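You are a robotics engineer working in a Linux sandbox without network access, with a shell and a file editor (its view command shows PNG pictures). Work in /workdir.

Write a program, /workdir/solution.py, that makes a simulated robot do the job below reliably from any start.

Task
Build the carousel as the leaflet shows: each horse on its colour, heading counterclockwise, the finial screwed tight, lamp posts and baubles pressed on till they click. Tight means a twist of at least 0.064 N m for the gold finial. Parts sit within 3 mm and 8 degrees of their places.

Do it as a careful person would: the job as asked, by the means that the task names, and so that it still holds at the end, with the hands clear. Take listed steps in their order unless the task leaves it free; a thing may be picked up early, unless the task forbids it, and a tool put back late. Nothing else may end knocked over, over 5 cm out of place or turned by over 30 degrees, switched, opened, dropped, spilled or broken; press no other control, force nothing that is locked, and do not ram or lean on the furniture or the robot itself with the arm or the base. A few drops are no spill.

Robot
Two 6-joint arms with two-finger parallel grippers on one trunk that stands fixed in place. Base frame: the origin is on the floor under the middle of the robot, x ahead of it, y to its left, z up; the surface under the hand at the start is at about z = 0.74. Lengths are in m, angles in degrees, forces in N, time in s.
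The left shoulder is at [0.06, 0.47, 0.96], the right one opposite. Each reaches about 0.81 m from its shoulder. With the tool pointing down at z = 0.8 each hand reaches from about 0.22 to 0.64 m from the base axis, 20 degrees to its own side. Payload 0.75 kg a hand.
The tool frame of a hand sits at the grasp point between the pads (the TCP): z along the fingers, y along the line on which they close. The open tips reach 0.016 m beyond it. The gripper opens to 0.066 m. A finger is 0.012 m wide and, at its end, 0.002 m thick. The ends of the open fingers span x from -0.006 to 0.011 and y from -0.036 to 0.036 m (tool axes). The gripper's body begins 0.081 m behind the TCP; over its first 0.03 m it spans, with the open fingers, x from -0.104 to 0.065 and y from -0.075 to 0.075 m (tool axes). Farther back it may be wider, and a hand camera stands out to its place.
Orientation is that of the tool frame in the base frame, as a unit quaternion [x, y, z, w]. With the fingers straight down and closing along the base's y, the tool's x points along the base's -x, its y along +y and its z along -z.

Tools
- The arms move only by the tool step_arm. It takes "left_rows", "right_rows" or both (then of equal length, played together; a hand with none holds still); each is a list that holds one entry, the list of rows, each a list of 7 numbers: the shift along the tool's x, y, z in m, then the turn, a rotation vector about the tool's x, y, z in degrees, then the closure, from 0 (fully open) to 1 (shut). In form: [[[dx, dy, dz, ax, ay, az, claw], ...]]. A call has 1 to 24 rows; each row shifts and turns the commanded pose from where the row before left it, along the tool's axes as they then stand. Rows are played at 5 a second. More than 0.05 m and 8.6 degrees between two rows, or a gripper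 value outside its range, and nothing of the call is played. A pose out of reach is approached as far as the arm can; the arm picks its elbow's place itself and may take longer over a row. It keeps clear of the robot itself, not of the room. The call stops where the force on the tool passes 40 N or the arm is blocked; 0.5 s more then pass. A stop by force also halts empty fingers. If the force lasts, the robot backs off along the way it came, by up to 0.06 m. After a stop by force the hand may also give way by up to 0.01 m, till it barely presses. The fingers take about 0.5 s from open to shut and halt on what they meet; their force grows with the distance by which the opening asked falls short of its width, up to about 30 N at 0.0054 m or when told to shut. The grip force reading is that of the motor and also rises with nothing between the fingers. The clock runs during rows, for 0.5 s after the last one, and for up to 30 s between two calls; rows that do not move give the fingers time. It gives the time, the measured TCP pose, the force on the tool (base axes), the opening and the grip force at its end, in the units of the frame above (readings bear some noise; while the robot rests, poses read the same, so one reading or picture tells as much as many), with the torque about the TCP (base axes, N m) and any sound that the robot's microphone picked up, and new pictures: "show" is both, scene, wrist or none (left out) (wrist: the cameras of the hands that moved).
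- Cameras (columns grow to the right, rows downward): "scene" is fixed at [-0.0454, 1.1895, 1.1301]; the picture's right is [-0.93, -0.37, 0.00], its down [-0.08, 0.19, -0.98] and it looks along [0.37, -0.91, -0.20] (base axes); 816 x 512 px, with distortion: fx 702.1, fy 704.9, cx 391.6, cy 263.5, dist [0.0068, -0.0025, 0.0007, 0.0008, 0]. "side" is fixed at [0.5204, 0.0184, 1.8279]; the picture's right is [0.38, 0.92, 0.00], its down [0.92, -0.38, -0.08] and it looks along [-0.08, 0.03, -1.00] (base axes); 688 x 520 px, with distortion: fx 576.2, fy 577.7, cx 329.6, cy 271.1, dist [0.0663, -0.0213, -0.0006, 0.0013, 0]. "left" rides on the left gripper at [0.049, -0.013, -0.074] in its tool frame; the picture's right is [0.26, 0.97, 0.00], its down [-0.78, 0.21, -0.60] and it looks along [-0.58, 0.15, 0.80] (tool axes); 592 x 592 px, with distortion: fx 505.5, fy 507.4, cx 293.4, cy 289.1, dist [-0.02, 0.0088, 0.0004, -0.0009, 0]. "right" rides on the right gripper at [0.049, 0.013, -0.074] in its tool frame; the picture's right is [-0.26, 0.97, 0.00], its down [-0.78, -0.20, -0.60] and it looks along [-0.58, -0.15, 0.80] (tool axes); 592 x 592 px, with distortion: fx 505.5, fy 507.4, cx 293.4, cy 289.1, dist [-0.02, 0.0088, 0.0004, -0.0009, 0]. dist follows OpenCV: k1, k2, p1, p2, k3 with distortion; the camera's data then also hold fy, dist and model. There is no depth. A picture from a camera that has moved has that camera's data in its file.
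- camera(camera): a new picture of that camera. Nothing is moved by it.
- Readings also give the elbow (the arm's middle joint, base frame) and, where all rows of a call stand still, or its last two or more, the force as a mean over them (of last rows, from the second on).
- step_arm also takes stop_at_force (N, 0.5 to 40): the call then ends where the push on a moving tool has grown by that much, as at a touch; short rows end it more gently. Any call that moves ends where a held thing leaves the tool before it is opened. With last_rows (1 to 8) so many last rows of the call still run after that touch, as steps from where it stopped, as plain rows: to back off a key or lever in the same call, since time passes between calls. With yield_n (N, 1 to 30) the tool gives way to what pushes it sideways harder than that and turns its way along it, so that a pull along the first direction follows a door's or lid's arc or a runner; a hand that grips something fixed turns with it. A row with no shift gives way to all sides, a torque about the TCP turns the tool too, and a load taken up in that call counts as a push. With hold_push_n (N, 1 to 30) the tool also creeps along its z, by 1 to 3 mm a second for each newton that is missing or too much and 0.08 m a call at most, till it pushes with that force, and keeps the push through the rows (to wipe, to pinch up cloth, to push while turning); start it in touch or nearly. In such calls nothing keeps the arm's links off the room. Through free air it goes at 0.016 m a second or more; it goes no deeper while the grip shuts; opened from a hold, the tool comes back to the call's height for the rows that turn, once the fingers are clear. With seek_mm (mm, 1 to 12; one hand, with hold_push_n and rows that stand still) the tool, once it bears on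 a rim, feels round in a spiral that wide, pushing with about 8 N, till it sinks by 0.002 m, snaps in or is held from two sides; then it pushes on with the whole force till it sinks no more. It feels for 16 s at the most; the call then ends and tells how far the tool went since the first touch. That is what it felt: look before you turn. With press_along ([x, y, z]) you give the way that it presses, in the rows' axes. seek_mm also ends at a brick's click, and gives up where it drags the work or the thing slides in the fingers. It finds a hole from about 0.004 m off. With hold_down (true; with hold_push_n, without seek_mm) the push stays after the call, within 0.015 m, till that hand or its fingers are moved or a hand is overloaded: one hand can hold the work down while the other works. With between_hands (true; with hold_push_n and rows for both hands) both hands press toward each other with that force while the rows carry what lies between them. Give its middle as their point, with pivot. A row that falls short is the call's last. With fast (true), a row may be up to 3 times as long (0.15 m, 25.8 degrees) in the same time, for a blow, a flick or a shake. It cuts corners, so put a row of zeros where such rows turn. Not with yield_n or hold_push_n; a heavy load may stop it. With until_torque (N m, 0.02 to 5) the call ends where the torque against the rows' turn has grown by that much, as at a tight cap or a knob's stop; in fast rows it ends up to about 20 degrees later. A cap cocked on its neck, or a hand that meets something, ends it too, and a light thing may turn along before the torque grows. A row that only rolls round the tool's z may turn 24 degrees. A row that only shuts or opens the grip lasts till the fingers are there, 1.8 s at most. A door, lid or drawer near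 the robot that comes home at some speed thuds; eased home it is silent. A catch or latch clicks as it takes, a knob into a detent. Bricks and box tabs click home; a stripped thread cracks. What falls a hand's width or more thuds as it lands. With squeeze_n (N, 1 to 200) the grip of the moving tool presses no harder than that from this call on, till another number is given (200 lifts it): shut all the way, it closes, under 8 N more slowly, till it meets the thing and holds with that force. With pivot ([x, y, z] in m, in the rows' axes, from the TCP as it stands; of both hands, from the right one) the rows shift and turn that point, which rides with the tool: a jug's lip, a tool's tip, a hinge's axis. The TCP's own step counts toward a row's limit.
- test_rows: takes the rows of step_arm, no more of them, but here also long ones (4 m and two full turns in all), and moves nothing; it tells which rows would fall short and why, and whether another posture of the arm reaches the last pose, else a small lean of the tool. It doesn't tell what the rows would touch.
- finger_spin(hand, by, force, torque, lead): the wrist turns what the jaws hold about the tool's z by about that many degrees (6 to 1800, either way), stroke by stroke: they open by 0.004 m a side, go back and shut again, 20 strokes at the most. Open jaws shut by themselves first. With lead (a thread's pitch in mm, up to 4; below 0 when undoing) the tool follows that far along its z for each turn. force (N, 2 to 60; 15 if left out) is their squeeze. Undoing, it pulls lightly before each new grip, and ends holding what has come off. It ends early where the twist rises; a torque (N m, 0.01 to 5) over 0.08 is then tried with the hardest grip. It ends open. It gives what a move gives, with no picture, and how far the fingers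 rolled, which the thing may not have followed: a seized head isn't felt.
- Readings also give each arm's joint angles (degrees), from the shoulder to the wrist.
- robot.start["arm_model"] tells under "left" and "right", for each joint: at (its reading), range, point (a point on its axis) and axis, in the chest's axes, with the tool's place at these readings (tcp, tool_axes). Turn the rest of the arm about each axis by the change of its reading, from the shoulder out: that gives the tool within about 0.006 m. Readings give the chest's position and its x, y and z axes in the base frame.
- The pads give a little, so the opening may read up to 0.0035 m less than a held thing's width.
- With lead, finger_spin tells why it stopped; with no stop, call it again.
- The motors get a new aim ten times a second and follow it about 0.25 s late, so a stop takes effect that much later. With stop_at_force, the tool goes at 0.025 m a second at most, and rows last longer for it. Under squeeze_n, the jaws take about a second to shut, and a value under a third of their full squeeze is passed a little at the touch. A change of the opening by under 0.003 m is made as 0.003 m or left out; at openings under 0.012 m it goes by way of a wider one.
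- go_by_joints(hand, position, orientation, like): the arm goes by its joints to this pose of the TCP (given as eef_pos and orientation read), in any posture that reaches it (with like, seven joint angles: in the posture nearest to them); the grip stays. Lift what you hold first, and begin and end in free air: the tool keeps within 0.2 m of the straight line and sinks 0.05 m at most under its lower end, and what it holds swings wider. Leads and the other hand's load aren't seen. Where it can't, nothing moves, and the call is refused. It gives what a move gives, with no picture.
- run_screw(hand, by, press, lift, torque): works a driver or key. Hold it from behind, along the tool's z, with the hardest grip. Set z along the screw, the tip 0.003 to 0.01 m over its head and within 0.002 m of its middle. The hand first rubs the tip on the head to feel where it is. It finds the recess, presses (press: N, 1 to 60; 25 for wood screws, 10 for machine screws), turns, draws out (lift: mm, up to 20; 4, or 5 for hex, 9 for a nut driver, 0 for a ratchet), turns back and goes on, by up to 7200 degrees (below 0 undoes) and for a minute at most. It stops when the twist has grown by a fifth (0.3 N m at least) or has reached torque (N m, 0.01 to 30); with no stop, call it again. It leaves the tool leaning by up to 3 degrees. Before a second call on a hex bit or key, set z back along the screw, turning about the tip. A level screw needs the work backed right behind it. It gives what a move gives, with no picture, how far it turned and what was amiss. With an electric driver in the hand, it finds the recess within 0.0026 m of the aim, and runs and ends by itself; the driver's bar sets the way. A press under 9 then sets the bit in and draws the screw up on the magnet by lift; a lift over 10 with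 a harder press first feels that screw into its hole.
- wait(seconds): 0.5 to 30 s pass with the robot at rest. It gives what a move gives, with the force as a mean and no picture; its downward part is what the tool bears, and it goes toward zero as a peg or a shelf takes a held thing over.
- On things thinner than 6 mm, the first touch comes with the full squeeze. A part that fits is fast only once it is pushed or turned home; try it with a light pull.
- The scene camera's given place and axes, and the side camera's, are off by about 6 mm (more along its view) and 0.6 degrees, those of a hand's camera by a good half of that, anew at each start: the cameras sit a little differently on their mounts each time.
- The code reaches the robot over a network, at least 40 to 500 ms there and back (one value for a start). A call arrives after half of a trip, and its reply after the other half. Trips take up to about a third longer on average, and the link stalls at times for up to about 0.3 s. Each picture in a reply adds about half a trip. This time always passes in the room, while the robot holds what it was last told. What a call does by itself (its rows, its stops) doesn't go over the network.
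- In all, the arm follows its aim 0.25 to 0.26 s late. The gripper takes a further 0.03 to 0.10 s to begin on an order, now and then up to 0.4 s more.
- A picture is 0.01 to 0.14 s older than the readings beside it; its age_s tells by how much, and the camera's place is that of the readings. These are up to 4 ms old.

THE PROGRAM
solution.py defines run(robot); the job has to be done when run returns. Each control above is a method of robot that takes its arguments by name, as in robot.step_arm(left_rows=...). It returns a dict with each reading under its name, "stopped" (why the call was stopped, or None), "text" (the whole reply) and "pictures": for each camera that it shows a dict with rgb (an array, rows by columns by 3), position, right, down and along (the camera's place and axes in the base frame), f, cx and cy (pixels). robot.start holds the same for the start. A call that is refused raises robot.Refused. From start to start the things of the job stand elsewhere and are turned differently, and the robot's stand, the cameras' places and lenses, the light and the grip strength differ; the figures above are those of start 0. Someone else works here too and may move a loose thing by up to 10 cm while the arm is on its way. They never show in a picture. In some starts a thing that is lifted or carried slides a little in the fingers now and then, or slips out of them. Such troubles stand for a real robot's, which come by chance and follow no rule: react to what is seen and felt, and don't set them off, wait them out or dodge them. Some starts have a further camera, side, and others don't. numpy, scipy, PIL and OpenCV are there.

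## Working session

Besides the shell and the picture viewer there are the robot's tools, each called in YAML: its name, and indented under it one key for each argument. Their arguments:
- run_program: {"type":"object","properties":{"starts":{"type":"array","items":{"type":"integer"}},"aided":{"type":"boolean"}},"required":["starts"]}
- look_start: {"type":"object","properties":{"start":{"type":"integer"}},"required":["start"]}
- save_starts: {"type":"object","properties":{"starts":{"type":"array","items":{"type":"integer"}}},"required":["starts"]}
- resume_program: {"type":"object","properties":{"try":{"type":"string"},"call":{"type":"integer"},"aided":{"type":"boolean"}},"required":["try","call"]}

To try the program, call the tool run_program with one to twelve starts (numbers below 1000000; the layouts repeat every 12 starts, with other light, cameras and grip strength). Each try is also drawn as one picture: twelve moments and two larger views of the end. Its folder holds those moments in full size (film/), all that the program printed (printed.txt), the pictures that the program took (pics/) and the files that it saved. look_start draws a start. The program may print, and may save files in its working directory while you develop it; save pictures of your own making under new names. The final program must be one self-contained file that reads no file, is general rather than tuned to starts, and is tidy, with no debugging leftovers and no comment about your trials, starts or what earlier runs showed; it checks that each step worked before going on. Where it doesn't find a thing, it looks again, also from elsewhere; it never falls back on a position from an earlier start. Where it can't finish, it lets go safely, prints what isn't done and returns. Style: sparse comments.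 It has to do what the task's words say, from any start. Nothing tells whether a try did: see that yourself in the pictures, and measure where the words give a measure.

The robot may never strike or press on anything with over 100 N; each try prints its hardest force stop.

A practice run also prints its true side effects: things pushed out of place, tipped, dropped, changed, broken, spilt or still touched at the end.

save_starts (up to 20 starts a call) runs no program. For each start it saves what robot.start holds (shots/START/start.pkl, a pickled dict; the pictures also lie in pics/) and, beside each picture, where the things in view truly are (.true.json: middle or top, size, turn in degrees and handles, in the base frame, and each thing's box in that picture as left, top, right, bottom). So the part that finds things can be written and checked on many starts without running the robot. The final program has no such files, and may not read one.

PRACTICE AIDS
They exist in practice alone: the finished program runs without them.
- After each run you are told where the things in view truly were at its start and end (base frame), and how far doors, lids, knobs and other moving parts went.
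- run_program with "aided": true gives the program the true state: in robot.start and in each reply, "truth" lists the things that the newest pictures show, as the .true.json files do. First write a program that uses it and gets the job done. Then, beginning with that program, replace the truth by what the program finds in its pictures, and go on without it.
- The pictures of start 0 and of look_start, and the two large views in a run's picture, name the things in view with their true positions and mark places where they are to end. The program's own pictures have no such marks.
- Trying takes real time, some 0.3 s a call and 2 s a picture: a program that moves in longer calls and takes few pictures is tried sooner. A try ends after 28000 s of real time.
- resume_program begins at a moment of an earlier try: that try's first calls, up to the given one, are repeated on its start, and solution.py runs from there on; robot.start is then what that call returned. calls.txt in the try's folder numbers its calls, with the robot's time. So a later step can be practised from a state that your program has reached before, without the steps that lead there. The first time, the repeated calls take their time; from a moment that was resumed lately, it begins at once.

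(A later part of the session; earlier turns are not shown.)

```bash
cd /workdir/src; cat 85_fitting.py 90_builder.py
```

```text
# ---------------------------------------------------------------- fitting parts

AIM_SPOTS = combos(*[np.arange(-2, 2.01, 0.1) * MM] * 2).T
TENON_TURNS = np.array([0, 0, 3, -3, 5.5, -5.5]) * DEG
THUMB_GAP, THREAD = 5 * MM, 6 * MM
FINIAL_OPENING, FINIAL_SQUEEZE, FINIAL_TORQUE = FINIAL.width + FINGER_ROOM, 14, 0.08


class Seat:
    """The place of a part on the deck, or on the part that carries it."""

    def __init__(self, offset, carrier=None):
        self.offset, self.carrier = offset, carrier

    @property
    def base(self):
        return (self.carrier.shape, self.carrier.pose) if self.carrier else DECK_IN_PLACE

    @property
    def pose(self):
        return self.base[1] @ self.offset


class Fitter(Hands):
    """Sets parts into their seats with one hand while the other hand's camera watches."""

    def watch_posts(self, watcher, points):
        """Postures from which the free arm's camera sees these points, their costs and the costs of pairing them."""
        blockers, middle = self.things() + limbs(self.other(watcher)), points.mean(0)
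        q, sights, cost = viewpoints(watcher, middle, (0.15, 0.18, 0.22, 0.27), self.surroundings(watcher), 22 * MM)
        eyes = (watcher.tool(q) @ watcher.mount)[:, :3, 3]
        hidden = np.mean([cast(p, unit(eyes - p), blockers)[0] < norm(eyes - p, axis=1) for p in points], 0)
        cost = 0.3 * cost + 8 * hidden + 10 * norm(eyes - middle, axis=1) + 8 * (sights[:, 2] + 0.5) ** 2
        level = unit(sights[:, :2])
        return q, cost, 4 * (level @ level.T) ** 2 + 0.1 * norm(q - q[:, None], axis=2)

    def witness(self, watcher):
        view = watcher.look()
        view.screens += limbs(self.other(watcher))[:3]
        view.cover([])
        return view

    def register(self, views, seat):
        """Sets the poses of these views right by the thing that bears the seat."""
        if seat.carrier and seat.carrier.kind is CANOPY:
            seat.carrier.pose = self.measure(seat.carrier, seat.carrier.pose, views, (1, 1, 0.3, 1, 1, 5))[0]
        shape, pose = seat.base
        others = [thing for thing in self.things() if thing[0] is not shape] + sum(map(burden, self.arms), [])
        stiffness = np.diag(np.repeat([1 / (1.5 * MM), 1 / (0.5 * DEG)], 3) ** 2)
        for view in views:
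            seen, view.met, _, _ = fit_shape(shape, pose, [view], lambda p: (stiffness, gap(p, pose)), others, (10, 6, 4, 3, 2, 2))
            view.pose = pose @ inv(seen) @ view.pose
            view.screens = [(screen, pose @ inv(seen) @ place) for screen, place in view.screens]
        return views

    def watch(self, watcher, points, seat):
        """Two views of these points from different sides."""
        self.open_wide(watcher)
        q, cost, pairing = self.watch_posts(watcher, points)
        partners = (cost + pairing).min(1, initial=np.inf)
        first = self.move_to_best(watcher, q, cost + partners + 1e-3 * norm(q - watcher.q, axis=1))
        view = self.witness(watcher)
        self.move_to_best(watcher, q, cost + pairing[first])
        return self.register([view, self.witness(watcher)], seat)

    def approach(self, arm, seat):
        kind = arm.part.kind
        cost, _, goal = best_pose(arm, seat.pose[None], self.terrain(), 2 * MM, rise=kind.mouth + LINE_UP)
        if not np.isfinite(cost):
            raise Trouble(f"the {kind.name} cannot be brought to its place in this grip")
        self.hover(arm, raised(goal, kind.mouth) @ inv(arm.hold))

    def line_up(self, arm, seat):
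        """Holds the part just over its seat and has the other hand measure how it sits; gives its goal."""
        part, mouth = arm.part, arm.part.kind.mouth
        arm.glide(raised(facing(part.kind.period, arm.held(), seat.pose), mouth + LINE_UP) @ inv(arm.hold))
        views = self.watch(self.other(arm), apply(seat.pose, [(0, 0, mouth + z * MM) for z in (0, 12, 24)]), seat)
        if not self.refit_hold(arm, views, lambda start: self.measure(part, start, views)):
            raise Trouble(f"the {part.kind.name} does not sit well in the hand")
        if part.kind in COLUMNS:
            arm.hold = inv(arm.tool()) @ self.square_up(part, arm.held(), views)
        return facing(part.kind.period, arm.held(), seat.pose)

    def peck(self, arm, goal):
        """Sets the part lightly on the likeliest spots, one after the other, till it sinks in."""
        mouth, foot = raised(goal, arm.part.kind.mouth), arm.hold[:3, 3]
        depth = np.clip(0.45 * arm.part.kind.mouth, 2.8 * MM, 4.5 * MM)
        bite = min(0.76 * depth, 0.6 * arm.part.kind.mouth)
        arm.poise(raised(mouth, 4 * MM) @ inv(arm.hold), foot, 0.8 * MM, 3)
        odds, drift = bell(AIM_SPOTS, 0.5 * MM), np.zeros(2)
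        for angle in TENON_TURNS * (arm.part.kind in COLUMNS):
            spot = AIM_SPOTS[cv2.GaussianBlur(odds.reshape(41, 41), (0, 0), 3).argmax()]
            arm.land(shift(*spot - drift, -depth) @ mouth @ turn(Z, angle) @ inv(arm.hold))
            offset = (arm.held() - mouth)[:3, 3]
            if -bite - 0.2 * MM < offset[2] < 2.2 * MM - depth:
                arm.play([arm.aim + arm.give(1.5 * DOWN, foot)] * 2)
            if (arm.held() - mouth)[2, 3] < -bite:
                return True
            drift += 0.4 * (offset[:2] - spot)
            odds *= 1 - 0.9 * bell(AIM_SPOTS - offset[:2], 0.33 * MM)
        return False

    def enter(self, arm, seat):
        """Gets the part into its seat, as far as it goes without force; gives the pose that it has when home."""
        kind = arm.part.kind
        self.approach(arm, seat)
        for _ in range(6):
            goal = self.line_up(arm, seat)
            if norm(gap(arm.held(), goal)[3:]) > 7 * DEG:
                arm.lift(LINE_UP)
                self.approach(arm, seat)
            elif self.peck(arm, goal):
                views, held = self.register([self.witness(self.other(arm))], seat), arm.held()
                pose, quality = refine(kind, held, views, self.things(), anchored(kind, held, (1, 1, 3, 4, 4, 1)))
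                goal = facing(0, held, shift(*(held - goal)[:2, 3]) @ goal)
                entered = quality > 0.3 and (pose - seat.pose)[2, 3] < max(kind.mouth - 1.2 * MM, 1.2 * MM)
                if entered and self.sink(arm, goal):
                    return goal
        raise Trouble(f"the {kind.name} does not go in")

    def sink(self, arm, goal):
        """Slides a part down into its seat; False if it sticks."""
        for height in np.arange(0, arm.part.kind.mouth, 12 * MM)[::-1]:
            arm.glide(raised(goal, height) @ inv(arm.hold), pace=4 * MM)
            if (arm.held() - goal)[2, 3] > height + 12 * MM:
                break
        arm.play([arm.aim + arm.give(2 * DOWN, arm.hold[:3, 3])] * 2)
        return (arm.held() - goal)[2, 3] < 5 * MM

    def clicks(self):
        return sum("snap" in sound for arm in self.arms for sound in arm.sounds)

    def press(self, arm, point, floor, clicks, centring=0.0):
        """Presses harder and harder with a point of the tool, till there is one more click or it sinks to the floor.

        `centring` is the share of its sideways drift that is made good each time, so that a tall part does not jam."""
        aim, first = arm.aim, apply(arm.tool(), [point])[0]
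        for force in np.minimum(np.arange(6, 48, 3), 28):
            place = apply(arm.tool(), [point])[0]
            if self.clicks() > clicks or place[2] < floor:
                break
            aim = aim + centring * (arm.joints(shift(*(first - place)[:2]) @ arm.tool(), arm.q) - arm.q)
            arm.play([aim + arm.give(force * DOWN, point)] * 2)

    def thumb(self, part):
        """Presses a part home with the fingertips on its top."""
        top, clicks = raised(part.pose, 2 * part.shape.middle[2] - MM), self.clicks()
        corners = shift(*PAD_END) @ shift(-5 * MM * np.clip(SLANTS / (15 * DEG), -1, 1))
        tools = top @ SPINS @ inv(corners @ turn(Y, np.pi - SLANTS))[:, None]
        costs = np.array([effort(arm, tools, self.terrain(part), THUMB_GAP) for arm in self.arms]) + 3 * SLANT_COSTS[:, None]
        if not np.isfinite(costs.min()):
            raise Trouble(f"no hand gets at the top of the {part.kind.name}")
        side, slant, spin = np.unravel_index(costs.argmin(), costs.shape)
        arm, tool, point = self.arms[side], tools[slant, spin], corners[slant, :3, 3]
        self.hover(arm, tool)
        arm.rest(4, THUMB_GAP)
        arm.poise(raised(tool, 6 * MM), point, 0.8 * MM)
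        arm.land(raised(tool, -2 * MM))
        self.press(arm, point, top[2, 3] - 9 * MM, clicks, float(part.kind is POST))
        arm.slacken()
        arm.lift(HOVER)

    def inspect(self, part, seat):
        """Measures a part that has been let go; gives how far it is from its seat, as a nudge."""
        watcher = min(self.arms, key=lambda arm: -norm(arm.tool()[:2, 3] - part.pose[:2, 3]))
        views = self.watch(watcher, apply(part.pose, part.shape.points[:5]), seat)
        part.pose, quality = self.measure(part, part.pose, views, (1.5, 1.5, 2, 4, 4, 5))
        if quality < 0.35:
            part.state = MISSING
            raise Trouble(f"the {part.kind.name} is not in its place")
        if part.kind is LOWER:
            part.pose = self.square_up(part, part.pose, views)
        middle = shift(*part.shape.middle)
        return gap(facing(part.kind.period, part.pose, seat.pose) @ middle, part.pose @ middle)

    def screw(self, finial, seat):
        """Turns the finial down till it withstands the torque."""
        terrain, home = self.terrain(finial), raised(upright(seat.pose), -THREAD)
        arm, tools = max(((arm, longest_stroke(arm, raised(home, 2 * MM), hold, terrain))
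                          for hold in holds(FINIAL)[::-1] for arm in self.arms), key=lambda stroke: len(stroke[1]))
        if len(tools) < 5:
            raise Trouble("no hand can turn the finial")
        start = raised(tools[0], finial.pose[2, 3] - home[2, 3])
        arm.rest(2, FINIAL_OPENING)
        self.hover(arm, start)
        arm.poise(raised(start, 8 * MM), PAD_END, 1.5 * MM, 3)
        arm.land(start)
        arm.confirm(start, 3 * MM)
        try:
            self.wind(arm, finial, home, tools)
        finally:
            arm.rest(2, FINIAL_OPENING, squeeze_n=200)
            arm.lift(HOVER)

    def wind(self, arm, finial, home, tools):
        """Turns stroke by stroke, first with open fingers, till the torque twice in a row is well over that of free turning.

        The fingers squeeze so lightly that they slide on the finial before its thread is harmed."""
        bits = np.array_split(np.arange(1, len(tools)), round(len(tools) / 6))
        free, firm, late = [[] for _ in bits], 0, 0.0
        for count in range(int(11 * len(SPINS) / len(tools))):
            pose, quality = self.measure(finial, finial.pose, [self.witness(arm)], (1.5, 1.5, 2, 2, 2, 2))
            if quality < 0.35:
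                raise Trouble("the finial is not to be seen")
            left = np.clip(pose[2, 3] - home[2, 3], 0, THREAD)
            finial.pose, stroke, low = raised(home, left), raised(tools, left - MM), left < 1.5 * MM
            late += low * len(tools) / len(SPINS)
            if count:
                arm.rest(4, 0, squeeze_n=FINIAL_SQUEEZE + 4 * np.clip(late // 1.2 - 1, 0, 2))
                if abs(arm.opening - 23 * MM) > 2.4 * MM:
                    raise Trouble("the fingers have missed the finial")
            for bit, torques in zip(bits, free):
                arm.glide(*stroke[bit])
                if count and low:
                    firm = (firm + 1) * (arm.wrench[5] > np.median(torques) + FINIAL_TORQUE)
                else:
                    torques.append(arm.wrench[5])
                if firm == 2:
                    return
            arm.rest(2, FINIAL_OPENING, squeeze_n=200)
            arm.glide(*raised(stroke[::-1], MM))
        raise Trouble("the finial does not get tight")

# ---------------------------------------------------------------- the leaflet

QUARTERS = turn(Z, np.arange(4) * 90 * DEG)
# The kind of part, the kind that carries it and its pose on that. The canopy is set a little ahead,
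# as screwing the finial down takes up the play of the columns.
STEPS = [*((POST, None, QUARTERS[k] @ shift(47 * MM, 47 * MM)) for k in (0, 3, 1, 2)),
         *((HORSES[k], None, QUARTERS[k] @ shift(48 * MM, 0, -10 * MM) @ QUARTERS[1]) for k in (0, 1, 3, 2)),
         (LOWER, None, shift(z=-10 * MM)),
         (UPPER, LOWER, shift(z=40 * MM)),
         (CANOPY, UPPER, shift(z=50 * MM) @ turn(Z, 2.5 * DEG)),
         (FINIAL, CANOPY, shift(z=46 * MM + THREAD)),
         *((BAUBLE, CANOPY, QUARTERS[k] @ shift(54 * MM, 0, 21.7 * MM)) for k in (0, 1, 3, 2))]
AWKWARD = 7


def built_before(kind):
    """The (shape, pose) pairs of all that will stand when the last part of this kind is fetched."""
    last = max(index for index, step in enumerate(STEPS) if step[0] is kind)
    things, poses = [DECK_IN_PLACE], {None: np.eye(4)}
    for fitted, carrier, offset in STEPS[:last]:
        poses[fitted] = poses[carrier] @ offset
        things.append((fitted.shape, poses[fitted]))
    return things


class Builder(Fitter):
    """Works through the leaflet's steps."""

    def __init__(self, robot):
        super().__init__(robot)
        self.done = self.clicks_before = 0

    def grip_cost(self, part, terrain=None):
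        return best_grip(part, self.arms, terrain or self.terrain(part))[0]

    def move_aside(self, part):
        _, arm, tool, opening = best_grip(part, self.arms, self.terrain(part))
        if self.grasp(arm, part, tool, opening):
            self.set_aside(arm)

    def push(self, arm, start, end):
        """Lowers the hand to one pose, slides it to another and back, and lifts it."""
        self.hover(arm, start)
        arm.poise(raised(start, 6 * MM), arm.hold[:3, 3], 1.5 * MM, 3)
        arm.land(start)
        arm.confirm(start, 4 * MM)
        arm.glide(end, pace=4 * MM)
        arm.glide(raised(start, MM), pace=8 * MM)
        arm.lift(HOVER)

    def rake(self, part):
        """Pushes a part that no hand gets at into the open, with the foot of a horse."""
        horses = [horse for horse in self.those(LOOSE, *HORSES) if horse is not part and self.grip_cost(horse) < AWKWARD]
        if not horses:
            raise Trouble(f"no hand gets at the {part.kind.name}")
        base = self.nearer(part.middle).base[:2, 3]
        horse, arm = min(horses, key=lambda h: abs(norm(h.middle[:2] - base) - 0.45) - h.pose[2, 2]), None
        for _ in range(14):
            terrain = self.terrain(part, horse)
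            strokes, shifts, costs = Raking(part, self.arms, terrain).pushes(horse.shape)
            totals = costs + [(efforts(horse.kind, stroke, self.arms, terrain, RELEASE_ROOM).mean(1)
                               + SLANT_COSTS[:, None]).min() for stroke in strokes]
            if not np.isfinite(totals).any():
                raise Trouble(f"the {part.kind.name} cannot be pushed")
            if arm:
                as_held = costs + effort(arm, strokes @ inv(arm.hold), terrain, arm.opening).mean(1)
                if as_held.min() < totals.min() + 3.5:
                    totals = as_held
                else:
                    self.set_aside(arm)
                    arm = None
            index = totals.argmin()
            arm = arm or self.fetch(horse, strokes[index])
            self.push(arm, *strokes[index] @ inv(arm.hold))
            part.pose, part.state = shift(*shifts[index]) @ part.pose, MISSING
            self.find()
            if part.state != LOOSE or self.grip_cost(part) < AWKWARD - 2:
                break
        self.set_aside(arm)

    def open_up(self, part):
        """Makes a part easier to get at, by moving a neighbour that is in the way or else by raking it out."""
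        neighbours = [p for p in self.those(LOOSE) if p is not part and self.grip_cost(p) < AWKWARD]
        cost, _, tool, opening = best_grip(part, self.arms, self.terrain(part, *neighbours))
        if cost < AWKWARD:
            blockers = [p for p in neighbours
                        if not Terrain(self.scenery - 1, [(p.shape, p.pose)]).clears(tool[None], opening, 3 * MM)]
        else:
            blockers = [p for p in neighbours if norm(p.middle - part.middle) < 0.1]
        if blockers:
            self.move_aside(min(blockers, key=lambda p: norm(p.middle - part.middle)))
        else:
            self.rake(part)

    def make_way(self):
        """Moves the parts away that no hand would get at once the carousel is growing."""
        for _ in range(16):
            shut_in = [part for part in self.those(LOOSE)
                       if self.grip_cost(part, Terrain(self.scenery, built_before(part.kind))) > AWKWARD]
            if not shut_in:
                return
            cost, part = min(((self.grip_cost(part), part) for part in shut_in), key=lambda option: option[0])
            if cost < AWKWARD:
                self.move_aside(part)
            else:
                self.open_up(part)

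    def choose(self, kind):
        """The loose part of this kind that is easiest to take."""
        for _ in range(4):
            parts = self.those(LOOSE, kind)
            if not parts:
                raise Trouble(f"no {kind.name} is to be found")
            cost, part = min(((self.grip_cost(part), part) for part in parts), key=lambda option: option[0])
            if np.isfinite(cost):
                return part
            self.open_up(part)
        raise Trouble(f"no hand gets at the {kind.name}")

    def set_in(self, kind, seat):
        """Fetches a part and leaves it in its seat."""
        part = self.choose(kind)
        if kind in COLUMNS:
            self.examine(part)
        arm = self.fetch(part, seat.pose[None])
        self.clicks_before = self.clicks()
        goal = self.enter(arm, seat)
        if kind in (POST, BAUBLE):
            self.press(arm, arm.hold[:3, 3], goal[2, 3] - 5 * MM, self.clicks_before)
        self.let_go(arm, facing(kind.period, goal, seat.pose), FITTED)
        return part

    def step(self, kind, carrier, offset):
        """Does one step of the leaflet, or what is left of it, and checks it."""
        seat = Seat(offset, carrier and self.those(FITTED, carrier)[0])
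        there = [part for part in self.those(FITTED, kind) if norm((part.pose - seat.pose)[:3, 3]) < 0.02]
        part = there[0] if there else self.set_in(kind, seat)
        if kind in (POST, BAUBLE) and self.clicks() > self.clicks_before:
            return
        miss = self.inspect(part, seat)
        if kind is FINIAL:
            miss[2] = max(miss[2], 0)
        if norm(miss[:3]) > 2.6 * MM or norm(miss[3:]) > 4.5 * DEG:
            part.state = LOOSE
            raise Trouble(f"the {kind.name} does not sit well")
        if kind is FINIAL:
            self.screw(part, seat)
        elif kind in (POST, BAUBLE):
            self.thumb(part)
            if self.clicks() == self.clicks_before:
                raise Trouble(f"the {kind.name} does not click")
            part.pose = seat.pose

    def recover(self):
        """Lifts the hands out of the work, empties them and looks for what is missing."""
        for arm in self.arms:
            if np.abs(arm.q - PARKED).max() > 6 * DEG:
                arm.lift(HOVER / 2 + (arm.part.kind.mouth if arm.part else 0))
        for arm in self.arms:
            if arm.part:
                self.set_aside(arm)

    def persist(self, job, *arguments, tries=9):
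        for arm in self.arms:
            arm.mishaps = []
        for attempt in range(1, tries + 1):
            try:
                if attempt > 1:
                    self.recover()
                    self.find()
                return job(*arguments)
            except Trouble as trouble:
                print(f"Trouble: {trouble}.")
                if attempt == tries:
                    raise

    def build(self):
        self.survey()
        self.persist(self.make_way)
        for step in STEPS[self.done:]:
            self.persist(self.step, *step)
            self.done += 1

    def withdraw(self):
        if any(arm.part for arm in self.arms):
            self.recover()
        for arm in sorted(self.arms, key=lambda arm: -norm(arm.tool()[:2, 3])):
            self.park(arm)


def run(robot):
    builder = Builder(robot)
    for job in (builder.build, builder.withdraw):
        try:
            job()
        except (Trouble, robot.Refused) as trouble:
            print(f"Giving up: {trouble}.")
    undone = [kind.name for kind, _, _ in STEPS[builder.done:]]
    print("Not done: " + ", ".join(undone) + "." if undone else "The carousel is built.")
```

```bash
cd /workdir/src; cat 64_grips.py 70_bench.py
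```

```text
# ---------------------------------------------------------------- grips

SLANTS = np.array([0, 15, 25, 33, 40, 47, 54, 62, 75, 90, 105, 120, 135, -15, -25, -33, -40, -47, -54, -62, -75, -90,
                   -105, -120, -135]) * DEG
SLANT_COSTS = np.where(np.abs(SLANTS) > 80 * DEG, np.inf, 0.5 * SLANTS ** 2)
SPIN_STEP = 7.5 * DEG
SPINS = turn(Z, np.arange(48) * SPIN_STEP)
FINGER_ROOM, RELEASE_ROOM, HOVER, LINE_UP = np.array([11, 5, 35, 12]) * MM
HOP_COST = 3.0


def holds(kind, lying=False):
    """For each slant of the fingers against a part's axis, the part's pose in the hand that pinches it.

    At positive slants the camera is above the fingers when the part is upright."""
    sin, cos = np.abs(np.sin(SLANTS)), np.cos(SLANTS)
    depth = kind.width / 2 if kind not in HORSES else 6 * MM if lying else 20 * MM
    beyond = np.minimum(8 * MM * sin, depth - MM - PAD_HALF * np.abs(cos))
    height = kind.grip_height - PAD_HALF * (1 - sin) * np.sign(cos)
    return shift(*PAD_END) @ turn(Y, np.pi - SLANTS) @ shift(np.sign(SLANTS) * beyond, 0, -height)


def grips(kind, poses):
    """The hand's pose for each pose of a part, slant and spin."""
    return np.reshape([pose @ SPINS @ inv(holds(kind, pose[2, 2] < 0.8))[:, None] for pose in poses],
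                      (-1, len(SLANTS), len(SPINS), 4, 4))


def levelled(kind, pose):
    """A round part's pose, turned about its axis till its y axis is level."""
    return pose if kind.period else pose @ turn(Z, np.arctan2(-pose[2, 1], -pose[2, 0]))


def effort(arm, tools, terrain, opening, rise=HOVER / 2):
    """A cost for working at each of these tool poses, which are reached from above; infinite where it cannot be."""
    shape, tools = tools.shape[:-2], tools.reshape(-1, 4, 4)
    cost = np.where(tools[:, 2, 2] < 0.1, 0, np.inf)
    q = arm.joints(tools)
    cost += arm.cost(q) + 0.3 * arm.cost(arm.joints(raised(tools, rise), q))
    good = np.isfinite(cost)
    good[good] = terrain.clears(tools[good], opening)
    good[good] = terrain.spares(arm, q[good])
    cost[good] += 1.0 * ~terrain.clears(tools[good], opening, 3 * MM)
    cost[good] += 0.6 * (terrain.headroom(tools[good], BODY_POINTS, 20 * MM) < 5 * MM)
    return np.where(good, cost, np.inf).reshape(shape)


def alike(kind, costs):
    """The least of the costs of spins that give the same grip."""
    return costs.reshape(*costs.shape[:-1], -1, round(kind.period / SPIN_STEP) or 1).min(-2)


def symmetries(kind):
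    return SPINS[::round(kind.period / SPIN_STEP) or 1]


def attitudes(azimuths, leans, spins):
    """Turns of the tool in which its fingers close about level."""
    azimuth, lean, spin = combos(azimuths, leans, spins) * DEG
    poses = turn(Z, azimuth) @ turn(Y, np.pi - lean) @ turn(Z, spin)
    return poses[np.abs(poses[:, 2, 1]) < 0.4]


def odd_grips(part, turns, depths):
    """Yields sets of grips with these turns that do for moving a part: tool poses, their opening and their costs."""
    skews = np.arcsin(np.minimum(np.abs(turns[:, :3, 1] @ part.pose[:3, 2]), 1))
    for height, width, least, greatest in part.kind.pinches:
        for most, depth in itertools.product((greatest,) if least else (8 * DEG, greatest), depths):
            chosen = (skews >= least) & (skews <= most)
            tools = shift(*apply(part.pose, [(0, 0, height)])[0]) @ turns[chosen] @ shift(-PAD_END[0], 0, -depth * MM)
            costs = 2 * np.minimum(skews[chosen], 0.6) + 3 * np.abs(tools[:, 2, 1]) + 0.5 * tools[:, 2, 2] + 0.2 * depth - 1.6
            if len(tools):
                yield tools, width + 8 * MM + 15 * MM * np.sin(most - least), costs


def any_grip(part, arm, terrain):
    """The best of the odd grips: its cost, the tool's pose and the opening."""
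    best = np.inf, None, None
    turns = attitudes(range(0, 360, 10), range(0, 60, 5), range(0, 360, 10))
    for tools, opening, costs in odd_grips(part, turns, (10.5, 13)):
        costs = costs + effort(arm, tools, terrain, opening)
        if costs.min() < best[0]:
            best = costs.min(), tools[costs.argmin()], opening
    return best


def efforts(kind, poses, arms, terrain, room, rise=HOVER / 2):
    """The effort for each arm, pose of a part, slant and spin."""
    return np.array([effort(arm, grips(kind, poses), terrain, kind.width + room, rise) for arm in arms])


def best_grip(part, arms, terrain, ahead=0.0, onward=(0.5, 0.5)):
    """The cheapest grip on a part: its cost, the arm, the tool's pose and the opening.

    `ahead` holds the costs that follow each arm, slant and spin, `onward` those that follow each arm's odd grips."""
    kind, options = part.kind, []
    pose = levelled(kind, part.pose)
    tools = grips(kind, [pose])[0]
    for room, penalty in ((FINGER_ROOM, 0), (7 * MM, 0.7)):
        costs = efforts(kind, pose[None], arms, terrain, room)[:, 0] + ahead + 6 * np.abs(tools[..., 2, 1]) + penalty
        side, slant, spin = np.unravel_index(costs.argmin(), costs.shape)
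        options.append((costs.min(), arms[side], tools[slant, spin], kind.width + room))
    for arm, later in zip(arms, onward):
        if min(option[0] for option in options) > later + 1.5:
            cost, tool, opening = any_grip(part, arm, terrain)
            options.append((cost + later, arm, tool, opening))
    return min(options, key=lambda option: option[0])


def best_pose(arm, poses, terrain, room, extra=0.0, rise=HOVER / 2):
    """Of these poses for the part in the hand and their equals, the cheapest: its cost, index and pose."""
    if not len(poses):
        return np.inf, None, None
    poses = poses[:, None] @ symmetries(arm.part.kind)
    costs = effort(arm, poses @ inv(arm.hold), terrain, arm.opening + room, rise) + np.reshape(extra, (-1, 1))
    index = np.unravel_index(costs.argmin(), costs.shape)
    return costs[index], index[0], poses[index]


def free_spots(radius, arms, terrain):
    """Places on free, level ground near either arm and between them."""
    heights = terrain.heights
    level = np.abs(heights - ground(FLOOR_PLAN)) + cv2.morphologyEx(heights, cv2.MORPH_GRADIENT, disc_mask(1)) < MM
    level[tuple(cells(TRAY_SOCKETS).T)] = False
    level &= (FLOOR_PLAN[..., 0] > -0.29) & (np.abs(FLOOR_PLAN[..., 1]) < 0.55)
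    spare = CELL * cv2.distanceTransform(np.uint8(level & (heights < -0.02)), cv2.DIST_L2, 3) - radius
    fair = np.where(spare > 8 * MM, np.minimum(spare, 0.045), -9) - 0.03 * norm(FLOOR_PLAN - (-0.1, 0), axis=2)
    off = np.array([np.abs(norm(FLOOR_PLAN - arm.base[:2, 3], axis=2) - 0.48) for arm in arms])
    scores = [fair - 0.3 * remoteness for remoteness in (*off, off.max(0))]
    return [FLOOR_PLAN[np.unravel_index(score.argmax(), score.shape)] for score in scores if score.max() > -1]


def resting_places(part, arms, terrain):
    """Poses in which a part can be put down: standing, and lying if it lies now."""
    kind, lying = part.kind, part.pose[2, 2] < 0.8
    attitudes = list(turn(Z, np.arange(0, kind.period or 1e-6, 30 * DEG)))
    if lying and kind is not CANOPY:
        spin = np.arctan2(part.pose[2, 1], -part.pose[2, 0])
        attitudes += list(turn(Z, np.arange(0, 360, 30) * DEG) @ turn(Y, kind.rests[1]) @ turn(Z, spin))
    spots = free_spots(kind.shape.radius if lying or kind is CANOPY else 20 * MM, arms, terrain)
    places = [shift(*spot) @ attitude @ shift(z=-kind.shape.middle[2]) for spot in spots for attitude in attitudes]
    return dropped(kind.shape, np.reshape(places, (-1, 4, 4)))


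class Route:
    """The cheapest way to get a part into a grip that serves all the goals, putting it down and taking it anew if need be."""

    def __init__(self, part, goals, arms, terrain):
        kind = part.kind
        self.places = resting_places(part, arms, terrain)
        rests = alike(kind, efforts(kind, self.places, arms, terrain, FINGER_ROOM))
        ahead = alike(kind, efforts(kind, goals, arms, terrain, RELEASE_ROOM, kind.mouth + LINE_UP)).mean(1)
        ahead = ahead + SLANT_COSTS[:, None]
        wobbly = (self.places[:, 2, 2] > 0.9) * (kind is POST) * 2.0
        for _ in range(3):
            self.worth = (rests + ahead[:, None]).min((0, 2, 3), initial=np.inf) + HOP_COST + wobbly
            ahead = np.minimum(ahead, (rests + self.worth[:, None, None]).min(1, initial=np.inf))
        tilting = np.abs(self.places[:, 2, 2] - part.pose[2, 2])
        onward = (rests.min((2, 3)) + self.worth + 10 * tilting).min(1, initial=np.inf) + 1
        self.cost, self.arm, self.tool, self.opening = best_grip(
            part, arms, terrain, np.tile(ahead, len(SPINS) // ahead.shape[2]), onward)


def longest_stroke(arm, pose, hold, terrain):
    """The longest row of hand poses that turns the finial clockwise where it stands."""
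    tools = np.tile(pose @ SPINS[::-1] @ inv(hold), (2, 1, 1))
    costs, q = effort(arm, tools, terrain, FINIAL.width + FINGER_ROOM), arm.joints(tools)
    best, first = slice(0, 0), 0
    for last in range(len(tools)):
        if costs[last] > 2.5:
            first = last + 1
        elif np.abs(q[last] - q[last - 1]).max() > 20 * DEG:
            first = last
        if best.stop - best.start < last + 1 - first <= 22:
            best = slice(first, last + 1)
    return tools[best]

# ---------------------------------------------------------------- the bench as the robot knows it

WORK_AREA = (np.abs(SEARCH_AREA[..., :2] - (-0.06, 0)) < (0.27, 0.56)).all(2)
ON_DECK = norm(SEARCH_AREA[..., :2], axis=2) < DECK_RADIUS
SWEEPS = ([(0.13, 0.02), (0.1, 0.17), (0.1, 0.34), (-0.04, 0.42), (-0.19, 0.36), (-0.03, 0.22), (-0.19, 0.15), (-0.17, -0.02)],
          [(0.12, 0.09), (0.12, 0.26), (0.04, 0.46), (-0.13, 0.48), (-0.25, 0.3), (-0.11, 0.28), (-0.1, 0.1), (-0.26, 0.05)])
DECK_IN_PLACE = DECK, np.eye(4)
RESTING_SPREAD = 6, 6, 1.5, 2, 2, 15


class Part:
    """One of the things to be fitted; its pose is the last one known."""

    def __init__(self, kind):
        self.kind, self.shape, self.pose, self.state = kind, kind.shape, None, MISSING

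    @property
    def middle(self):
        return apply(self.pose, [self.shape.middle])[0]


class Bench:
    """Both arms, the parts and the fixed things around them."""

    def __init__(self, robot):
        self.robot = robot
        self.arms = [Arm(robot, side) for side in ("left", "right")]
        self.parts = [Part(kind) for kind in SEARCH_ORDER for _ in range(4 if kind in (POST, BAUBLE) else 1)]
        self.clutter = np.zeros_like(WORK_AREA)
        self.scenery = np.float32(np.maximum(0.06, TABLE_Z + 1.9 * (FLOOR_PLAN[..., 0] - 0.15)))

    def those(self, state, *kinds):
        return [part for part in self.parts if part.state == state and (not kinds or part.kind in kinds)]

    def things(self, *without):
        """The (shape, pose) pairs of the deck and of the parts that lie about or are fitted."""
        return [DECK_IN_PLACE] + [(p.shape, p.pose) for p in self.those(LOOSE) + self.those(FITTED) if p not in without]

    def around(self, point):
        return [part for part in self.those(LOOSE) if norm(part.middle - point) < part.shape.radius + 5 * MM]

    def terrain(self, *without):
        return Terrain(self.scenery, self.things(*without))

    def other(self, arm):
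        return self.arms[arm is self.arms[0]]

    def nearer(self, point):
        return min(self.arms, key=lambda arm: norm(arm.base[:2, 3] - point[:2]))

    def surroundings(self, arm):
        other = self.other(arm)
        return Terrain(self.scenery, self.things(), limbs(other) + burden(other))

    def move(self, arm, q):
        """Takes an arm to a posture, round the parts and the other arm."""
        travel(arm, q, self.surroundings(arm))

    def move_to_best(self, arm, postures, costs):
        """Takes an arm to the cheapest of these postures that it can get to; gives its index."""
        for _ in range(min(len(postures), 4)):
            index = costs.argmin()
            try:
                self.move(arm, postures[index])
                return index
            except NoWay:
                costs = costs + 9 * bell((postures - postures[index]) * JOINT_WEIGHTS, 15 * DEG)
        raise NoWay(f"the {arm.side} camera cannot be brought there")

    def park(self, arm):
        if np.abs(arm.q - PARKED).max() > 6 * DEG:
            self.move(arm, PARKED)

    def open_wide(self, arm):
        """Opens an empty hand, where there is room for that."""
        if arm.claw and not arm.part:
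            if not self.terrain().clears(arm.tool()[None], FULL_OPENING, 3 * MM)[0]:
                self.park(arm)
            arm.rest(2, FULL_OPENING)

    def look_at(self, arm, target, distance, sight=DOWN, margin=0.03):
        """Takes a picture of a point, from as near to this line of sight as the arm can."""
        self.park(self.other(arm))
        self.open_wide(arm)
        q, sights, cost = viewpoints(arm, target, distance * np.array([0.85, 1, 1.15]), self.terrain(), margin)
        cost += 6 * (cast(target - 5 * MM * DOWN, -sights, self.things(*self.around(target)))[0] < distance)
        self.move_to_best(arm, q, cost + 8 * norm(sights - sight, axis=1) ** 2 + 0.2 * norm(q - arm.q, axis=1))
        view = arm.look()
        view.screens += burden(arm)
        return view

    def look_round(self, arm, shots):
        """Pictures for those of the shots (arguments of look_at) that the arm gets to."""
        views = []
        for shot in shots:
            with suppress(NoWay):
                views.append(self.look_at(arm, *shot))
        if not views:
            raise NoWay(f"the {arm.side} camera cannot be brought there")
        return views

    def find_deck(self, arm):
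        for target in ((0, 0, 0), (0, 0.15, 0), (0, -0.15, 0), (-0.12, 0, 0), (-0.12, 0.25, 0), (-0.12, -0.25, 0)):
            view = self.look_at(arm, np.array(target), 0.34, margin=0.07)
            guess = spot_deck(view, 0.3, np.arange(0, 360, 10) * DEG)
            sighting = guess is not None and sight_deck(view, guess)
            if sighting:
                arm.stand = inv(guess) @ arm.stand
                arm.calibrate(view.q, *sighting)
                return view
        raise Trouble("the carousel's deck is not to be seen")

    def calibrate(self, arm, count=10):
        """Looks at the deck from postures that differ as much as they can; gives the views."""
        views = [self.find_deck(arm)]
        terrain, visited = self.terrain(), [arm.q]
        while len(views) < count:
            if len(visited) > 2 * count:
                raise Trouble("the deck is not seen well enough")
            margin = 0.06 if len(views) < 4 else 0.025
            q, sights, cost = viewpoints(arm, np.zeros(3), (0.17, 0.22, 0.28, 0.34), terrain, margin)
            novelty = norm((q[:, None] - visited) * (3, 2, 1.5, 1, 1, 0.8), axis=2).min(1)
            cost = 0.3 * cost + 0.12 * norm(q - arm.q, axis=1) + 9 * (sights[:, 2] > -0.55) - novelty
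            visited.append(q[self.move_to_best(arm, q, cost)])
            view = arm.look()
            guess = spot_deck(view, 0.07, np.arange(-8, 9, 4) * DEG)
            sighting = guess is not None and sight_deck(view, guess)
            if sighting:
                arm.calibrate(view.q, *sighting)
                views.append(view)
        for view in views:
            arm.locate(view)
        return views

    def sweep(self, arm, spots):
        """Pictures of this arm's half of the bench."""
        return self.look_round(arm, [(np.array([x, -arm.signs[0] * y, TRAY_Z]), 0.3) for x, y in spots])

    def bareness(self, views):
        for view in views:
            view.cover([DECK_IN_PLACE])
        return poll(SEARCH_AREA, views, [WOOD, GREY])

    def platform(self):
        """A height map of what the arms stand on."""
        left, right = (arm.base[:3, 3] for arm in self.arms)
        ahead = (FLOOR_PLAN - left[:2]) @ unit(np.cross(left - right, -DOWN))[:2]
        beside = np.minimum(norm(FLOOR_PLAN - left[:2], axis=2), norm(FLOOR_PLAN - right[:2], axis=2))
        return np.select([beside < 0.125, ahead < 0.13], [left[2], left[2] - 0.11], TABLE_Z)

    def map_scenery(self, views):
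        """Whatever wide thing hides the table, and is neither deck nor canopy, counts as a steep mound."""
        known = norm(SEARCH_AREA[..., :2], axis=2) < 0.105
        for canopy in self.those(LOOSE, CANOPY):
            known |= norm(SEARCH_AREA[..., :2] - canopy.pose[:2, 3], axis=2) < 0.09
        clutter = cv2.morphologyEx(np.uint8((self.bareness(views) < 0.4) & ~known), cv2.MORPH_OPEN, disc_mask(7))
        clutter |= np.maximum.accumulate(clutter * (SEARCH_AREA[..., 0] > TRAY_HIGH[0]))
        self.clutter = cv2.dilate(clutter, disc_mask(1)) > 0
        wide = cv2.resize(np.uint8(self.clutter), FLOOR_PLAN.shape[1::-1], interpolation=cv2.INTER_NEAREST)
        mound = 0.01 * wide + 2.2 * CELL * cv2.distanceTransform(wide, cv2.DIST_L2, 3)
        mound = np.minimum(mound, np.where(FLOOR_PLAN[..., 0] > TRAY_HIGH[0], 0.35, 0.11))
        self.scenery = np.float32(np.max([ground(FLOOR_PLAN), TABLE_Z + mound, self.platform()], 0))
        stamp(self.scenery, TRAY, np.eye(4))

    def seek(self, views, kinds=SEARCH_ORDER):
        """Looks in these views for the missing parts, first off the deck and then on it."""
        bare = self.bareness(views)
        busy = (cv2.dilate(np.uint8(bare < 0.5), disc_mask(2)) > 0) & ~self.clutter
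        for on_deck, kind in itertools.product((False, True), kinds):
            missing, things = self.those(MISSING, kind), self.things()
            if missing:
                area = ON_DECK if on_deck else WORK_AREA & (bare < 0.3 if kind is CANOPY else busy)
                for view in views:
                    view.cover(things[on_deck:])
                for part, pose in zip(missing, search(kind, views, things, len(missing), area, on_deck)):
                    part.pose, part.state = pose, LOOSE

    def sight(self, part, views, least=0.4):
        """Sets a part's pose right by close views."""
        kind, things = part.kind, self.things(part)
        for view in views:
            view.cover(not_behind(things, view.pose[:3, 3], apply(part.pose, part.shape.points[:80])))
        near = climb(part.shape, part.pose[None], views)[0][0]
        fits = [refine(kind, start, views, things, anchored(kind, start, RESTING_SPREAD), (12, 7, 4, 3, 2))
                for start in (part.pose, near, *look_alikes(kind, near))]
        pose, quality = best_fit([(fits[0][0], fits[0][1] + 0.04), *fits])
        if quality < least:
            part.state = MISSING
            raise Trouble(f"the {kind.name} is not where it was")
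        part.pose = right_way_round(kind, facing(kind.period * (kind not in COLUMNS), part.pose, pose), views)
        part.state = LOOSE

    def review(self, views):
        """Counts those loose parts as missing whose places these views show without them."""
        for part in self.those(LOOSE):
            near = [view for view in views if view.holds(view.project(apply(part.pose, part.shape.points[:20]))).all()]
            for view in near:
                view.cover(self.things(part))
            near = [view for view in near if view.shows(view.project(apply(part.pose, part.shape.points[:40]))).mean() > 0.7]
            if near and likeness(part.shape, climb(part.shape, part.pose[None], near[:3])[0][:1], near[:3])[0] < 0.15:
                part.state = MISSING

    def survey(self):
        """Calibrates the arms and finds the parts and the things around them."""
        views = []
        for arm in self.arms:
            views += self.calibrate(arm) + self.sweep(arm, SWEEPS[0])
        self.map_bench(views)
        if self.those(MISSING):
            self.map_bench(views + [view for arm in self.arms for view in self.sweep(arm, SWEEPS[1])])

    def map_bench(self, views):
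        self.seek(views, [CANOPY])
        self.map_scenery(views)
        self.seek(views)

    def find(self):
        """Looks for the missing parts: about where they were, then all over the bench."""
        views = []
        for part in self.those(MISSING):
            if part.state == MISSING and part.pose is not None:
                spot = np.r_[part.middle[:2], ground(part.middle)]
                near = self.look_round(self.nearer(spot), [(spot, 0.25, unit(DOWN + (x, y, 0)))
                                                           for x, y in ((-0.2, 0), (0.3, 0.6), (0.3, -0.6))])
                self.review(near)
                with suppress(Trouble):
                    self.sight(part, near, 0.6)
                self.seek(near)
                views += near
        for spots in SWEEPS:
            if self.those(MISSING):
                views += [view for arm in self.arms for view in self.sweep(arm, spots)]
                self.review(views)
                self.seek(views)
```

```bash
cd /workdir; ls -la runs/028_start48 | head -30; ls runs/028_start48/pics | wc -l; ls runs/028_start41/pics | wc -l; ls runs/028_start36/pics | wc -l; cat dev/ev.sh dev/sh.sh dev/sub.py; cat dev/an.py; cat dev/pic.py
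```

```text
total 9040
drwxr-xr-x   2 agent agent    4096 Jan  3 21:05 .
drwxr-xr-x 100 agent agent    4096 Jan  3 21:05 ..
-rw-r--r--   1 agent agent    7007 Jan  1  1970 calls.txt
-rw-r--r--   1 agent agent 2654286 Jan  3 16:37 ck_0147.5.pkl
-rw-r--r--   1 agent agent 2654688 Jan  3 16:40 ck_0309.6.pkl
-rw-r--r--   1 agent agent    4771 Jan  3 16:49 ev.txt
-rw-r--r--   1 agent agent 1615192 Jan  1  1970 film.png
-rw-r--r--   1 agent agent 1416619 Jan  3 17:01 light.pkl
-rw-r--r--   1 agent agent   22877 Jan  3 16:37 o0080.jpg
-rw-r--r--   1 agent agent   55394 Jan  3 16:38 o0102.jpg
-rw-r--r--   1 agent agent   21539 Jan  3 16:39 o0114.jpg
-rw-r--r--   1 agent agent   24612 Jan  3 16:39 o0120.jpg
-rw-r--r--   1 agent agent   27874 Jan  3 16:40 o0131.jpg
-rw-r--r--   1 agent agent   87862 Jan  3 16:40 o0138.jpg
-rw-r--r--   1 agent agent   26741 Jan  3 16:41 o0140.jpg
-rw-r--r--   1 agent agent   25350 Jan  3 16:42 o0154.jpg
-rw-r--r--   1 agent agent   58848 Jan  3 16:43 o0176.jpg
-rw-r--r--   1 agent agent   21330 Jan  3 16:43 o0188.jpg
-rw-r--r--   1 agent agent   26660 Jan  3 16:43 o0194.jpg
-rw-r--r--   1 agent agent   24648 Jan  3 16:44 o0206.jpg
-rw-r--r--   1 agent agent   29650 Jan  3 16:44 o0212.jpg
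-rw-r--r--   1 agent agent   28981 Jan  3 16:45 o0223.jpg
-rw-r--r--   1 agent agent   69295 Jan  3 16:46 o0249.jpg
-rw-r--r--   1 agent agent   28774 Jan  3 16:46 o0262.jpg
-rw-r--r--   1 agent agent   69308 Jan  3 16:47 o0288.jpg
-rw-r--r--   1 agent agent   68179 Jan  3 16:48 o0305.jpg
-rw-r--r--   1 agent agent   68382 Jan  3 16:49 o0323.jpg
-rw-r--r--   1 agent agent   40588 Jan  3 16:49 out.txt
-rw-r--r--   1 agent agent      22 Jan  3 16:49 printed.txt
0
0
0
#!/bin/bash
# usage: ev.sh run [from] [to] [grep -v]
awk -v a=${2:-0} -v b=${3:-99999} '$1>=a && $1<=b' /workdir/runs/$1/ev.txt | sed 's/\[ */[/g; s/^ *//; s/  */ /g' | grep -v "zzzz${4:+\|$4}" | cut -c1-${W:-170}
#!/bin/bash
# usage: sh.sh run [from] [to] [extra grep -v]
sed 's/np.float64//g; s/\[ */[/g; s/  */ /g' /workdir/runs/$1/out.txt | awk -v a=${2:-0} -v b=${3:-99999} '{ if ($1+0>0) n=$1+0; if (n>=a && n<=b) print }' | grep -v "/look \|/park \|/watch ${4:+\|$4}" | cut -c1-160
def sub(f,a,b,n=1):
    p=f'/workdir/src/{f}'+'.py'*(f[-3:]!='.py'); s=open(p).read()
    assert s.count(a)>=1,(f,a)
    if n==1: assert s.count(a)==1,(f,a,s.count(a))
    open(p,'w').write(s.replace(a,b))
def cut(f,a,b,new):
    p=f'/workdir/src/{f}'+'.py'*(f[-3:]!='.py'); s=open(p).read()
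    i=s.index(a); j=s.index(b,i) if b else len(s)
    open(p,'w').write(s[:i]+new+s[j:])
from h import *
import glob,re
class L0(Log):
    def __init__(s): s.start={}
def light(run):
    """log without pictures (cached)"""
    f=f'/workdir/runs/{run}/light.pkl'
    import os
    if not os.path.exists(f):
        out=[]
        with open(f'/workdir/runs/{run}/log.pkl','rb') as g:
            while True:
                try: l=pickle.load(g)
                except Exception: break
                if l[2]: l[2]['pictures']={k:None for k in l[2].get('pictures') or {}}
                out.append(l)
        pickle.dump(out,open(f,'wb'))
    return pickle.load(open(f,'rb'))
def builder(run,t=0):
    f=[f for f in sorted(glob.glob(f'/workdir/runs/{run}/ck_*')) ]; g=[x for x in f if float(x.split('ck_')[1][:-4])<=t+.5] or f[:1]
    return load_ck(g[-1],L0())
def calls(run,want):
    out={}
    with open(f'/workdir/runs/{run}/log.pkl','rb') as f:
        for n in range(max(want)+1):
            l=pickle.load(f)
            if n in want: out[n]=l
    return out
def views(run,ns,b=None):
    C=calls(run,ns); b=b or builder(run,C[ns[0]][2]['time_s']); V=[]
    for n in ns:
        r=C[n][2]
        for a in b.arms: a.note(r)
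        a=[a for a in b.arms if a.side in r['pictures']][0]; a.rest=lambda **k:None; v=a.look(); v.truth=[dict(t,c=np.array(t['centre'])-b.O) for t in r.get('truth') or []]; V.append(v)
    return b,V
def show(ims,cols=4):
    import os
    cols=min(cols,len(ims))
    while len(ims)%cols: ims.append(ims[0]*0)
    if os.path.exists('/workdir/v/m.png'): os.remove('/workdir/v/m.png')
    cv2.imwrite('/workdir/v/m.png',np.vstack([np.hstack(ims[i:i+cols]) for i in range(0,len(ims),cols)]))
"""pic.py [-s size] run:call ... -> v/m.png of the wrist pictures of those (Log) calls; suffix o = overlay jpg"""
import sys,cv2,numpy as np,os,pickle
a=sys.argv[1:]; size=400; cols=4
while a[0] in('-s','-c'):
    if a[0]=='-s': size=int(a[1])
    else: cols=int(a[1])
    a=a[2:]
def calls(run,want):
    out={}
    with open(f'/workdir/runs/{run}/log.pkl','rb') as f:
        for n in range(max(want)+1):
            l=pickle.load(f)
            if n in want: out[n]=l
    return out
ims=[]
for spec in a:
    run,ns=spec.split(':'); ns=ns.split(','); L=calls(run,[int(n.rstrip('o')) for n in ns])
    for n in ns:
        if n[-1]=='o': I=cv2.imread(f'/workdir/runs/{run}/o%04d.jpg'%int(n[:-1])); I=[I[:,k:k+360] for k in range(0,I.shape[1],360)]
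        else: I=[p['rgb'][::-1,::-1,::-1] for p in L[int(n)][2]['pictures'].values()]
        for im in I:
            im=cv2.resize(np.ascontiguousarray(im),(size,size),interpolation=cv2.INTER_AREA); cv2.putText(im,run[-7:]+':'+n,(3,14),0,.45,(255,0,0),1); ims.append(im)
cols=min(cols,len(ims))
while len(ims)%cols: ims.append(ims[0]*0)
if os.path.exists('/workdir/v/m.png'): os.remove('/workdir/v/m.png')
cv2.imwrite('/workdir/v/m.png',np.vstack([np.hstack(ims[i:i+cols]) for i in range(0,len(ims),cols)]))ls: cannot access 'runs/028_start48/pics': No such file or directory
ls: cannot access 'runs/028_start41/pics': No such file or directory
ls: cannot access 'runs/028_start36/pics': No such file or directory
```

```bash
cd /workdir; W=190 bash dev/ev.sh 028_start48 60 145; ls -la v/m.png; ls runs/*/log.pkl 2>/dev/null | wc -l
```

```text
61 t124 calibrate -> right n10 err[0.4 -0.2 -0.1 -3.1 2.3 3. ]
77 t148 seek -> missing purpleH pinkH tealH lower upper whiteH bauble bauble bauble bauble finial post post post post
77 t148 seek -> missing 
77 t148 map_bench -> 36 views cpu39 canopy(-134,213,t6) purpleH(5,-140,t0) pinkH(-150,-122,t0) tealH(-137,-51,t0) lower(-50,-430,t1) upper(5,-294,t0) whiteH(-211,-238,t0) bauble(47,295,t81) 
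77 t148 make_way ck=147.5
77 t148 open_up bauble(140.7,13.0,-42.1)
77 t148 rake bauble(140.7,13.0,-42.1)
77 t148 grasp tealH (-137.8,-51.0,-6.2) l az -156 lean 46 roll 0 camunder op15
80 t184 sight -> (-138.1,-52.6,-6.1) [true-(0.8,1.2,0.1) tilt0 yaw-172 vs tilt0 yaw-172]
92 t211 find bauble
102 t227 sight -> (149.6,39.7,-42.0) [true-(0.4,-0.4,0.0) tilt86 yaw-29 vs tilt82 yaw-30]
102 t227 seek -> missing 
102 t227 set_aside left
102 t227 put_down (-198.0,-20.0,-50.0) tilt0 ()
109 t242 move_aside bauble(149.6,39.7,-42.0)
109 t242 grasp bauble (149.6,39.7,-42.0) l az -40 lean 35 roll 5 camover op37
114 t252 sight -> (149.7,39.1,-42.6) [true-(0.4,0.2,0.7) tilt86 yaw-29 vs tilt83 yaw-30]
120 t263 feel_hold -> op22.6 [true-(0.5,0.3,-1.1) tilt86 yaw-34 vs tilt95 yaw-17]
120 t263 set_aside left
120 t263 put_down (-9.7,236.5,-31.1) tilt83 ()
127 t277 open_up bauble(104.2,-26.5,-29.5)
127 t277 rake bauble(104.2,-26.5,-29.5)
127 t277 grasp tealH (-197.8,-19.9,-6.0) l az -7 lean 39 roll 0 camunder op15
131 t296 TROUBLE the teal horse is not where it was @ make_way open_up rake fetch grasp sight
131 t296 recover 
132 t298 find tealH
138 t310 TROUBLE the teal horse is not where it was @ build persist find sight
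138 t310 seek -> missing 
138 t310 make_way ck=309.6
138 t310 open_up bauble(104.2,-26.5,-29.5)
138 t310 rake bauble(104.2,-26.5,-29.5)
138 t310 grasp pinkH (-150.9,-122.2,-6.6) l az -112 lean 14 roll 0 camover op15
140 t327 sight -> (-151.3,-122.3,-5.6) [true-(0.2,-0.4,-0.4) tilt0 yaw127 vs tilt0 yaw127]
145 t337 put_down (-228.0,-45.5,-50.0) tilt0 ()
-rw-r--r-- 1 agent agent 496495 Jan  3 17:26 v/m.png
34
```

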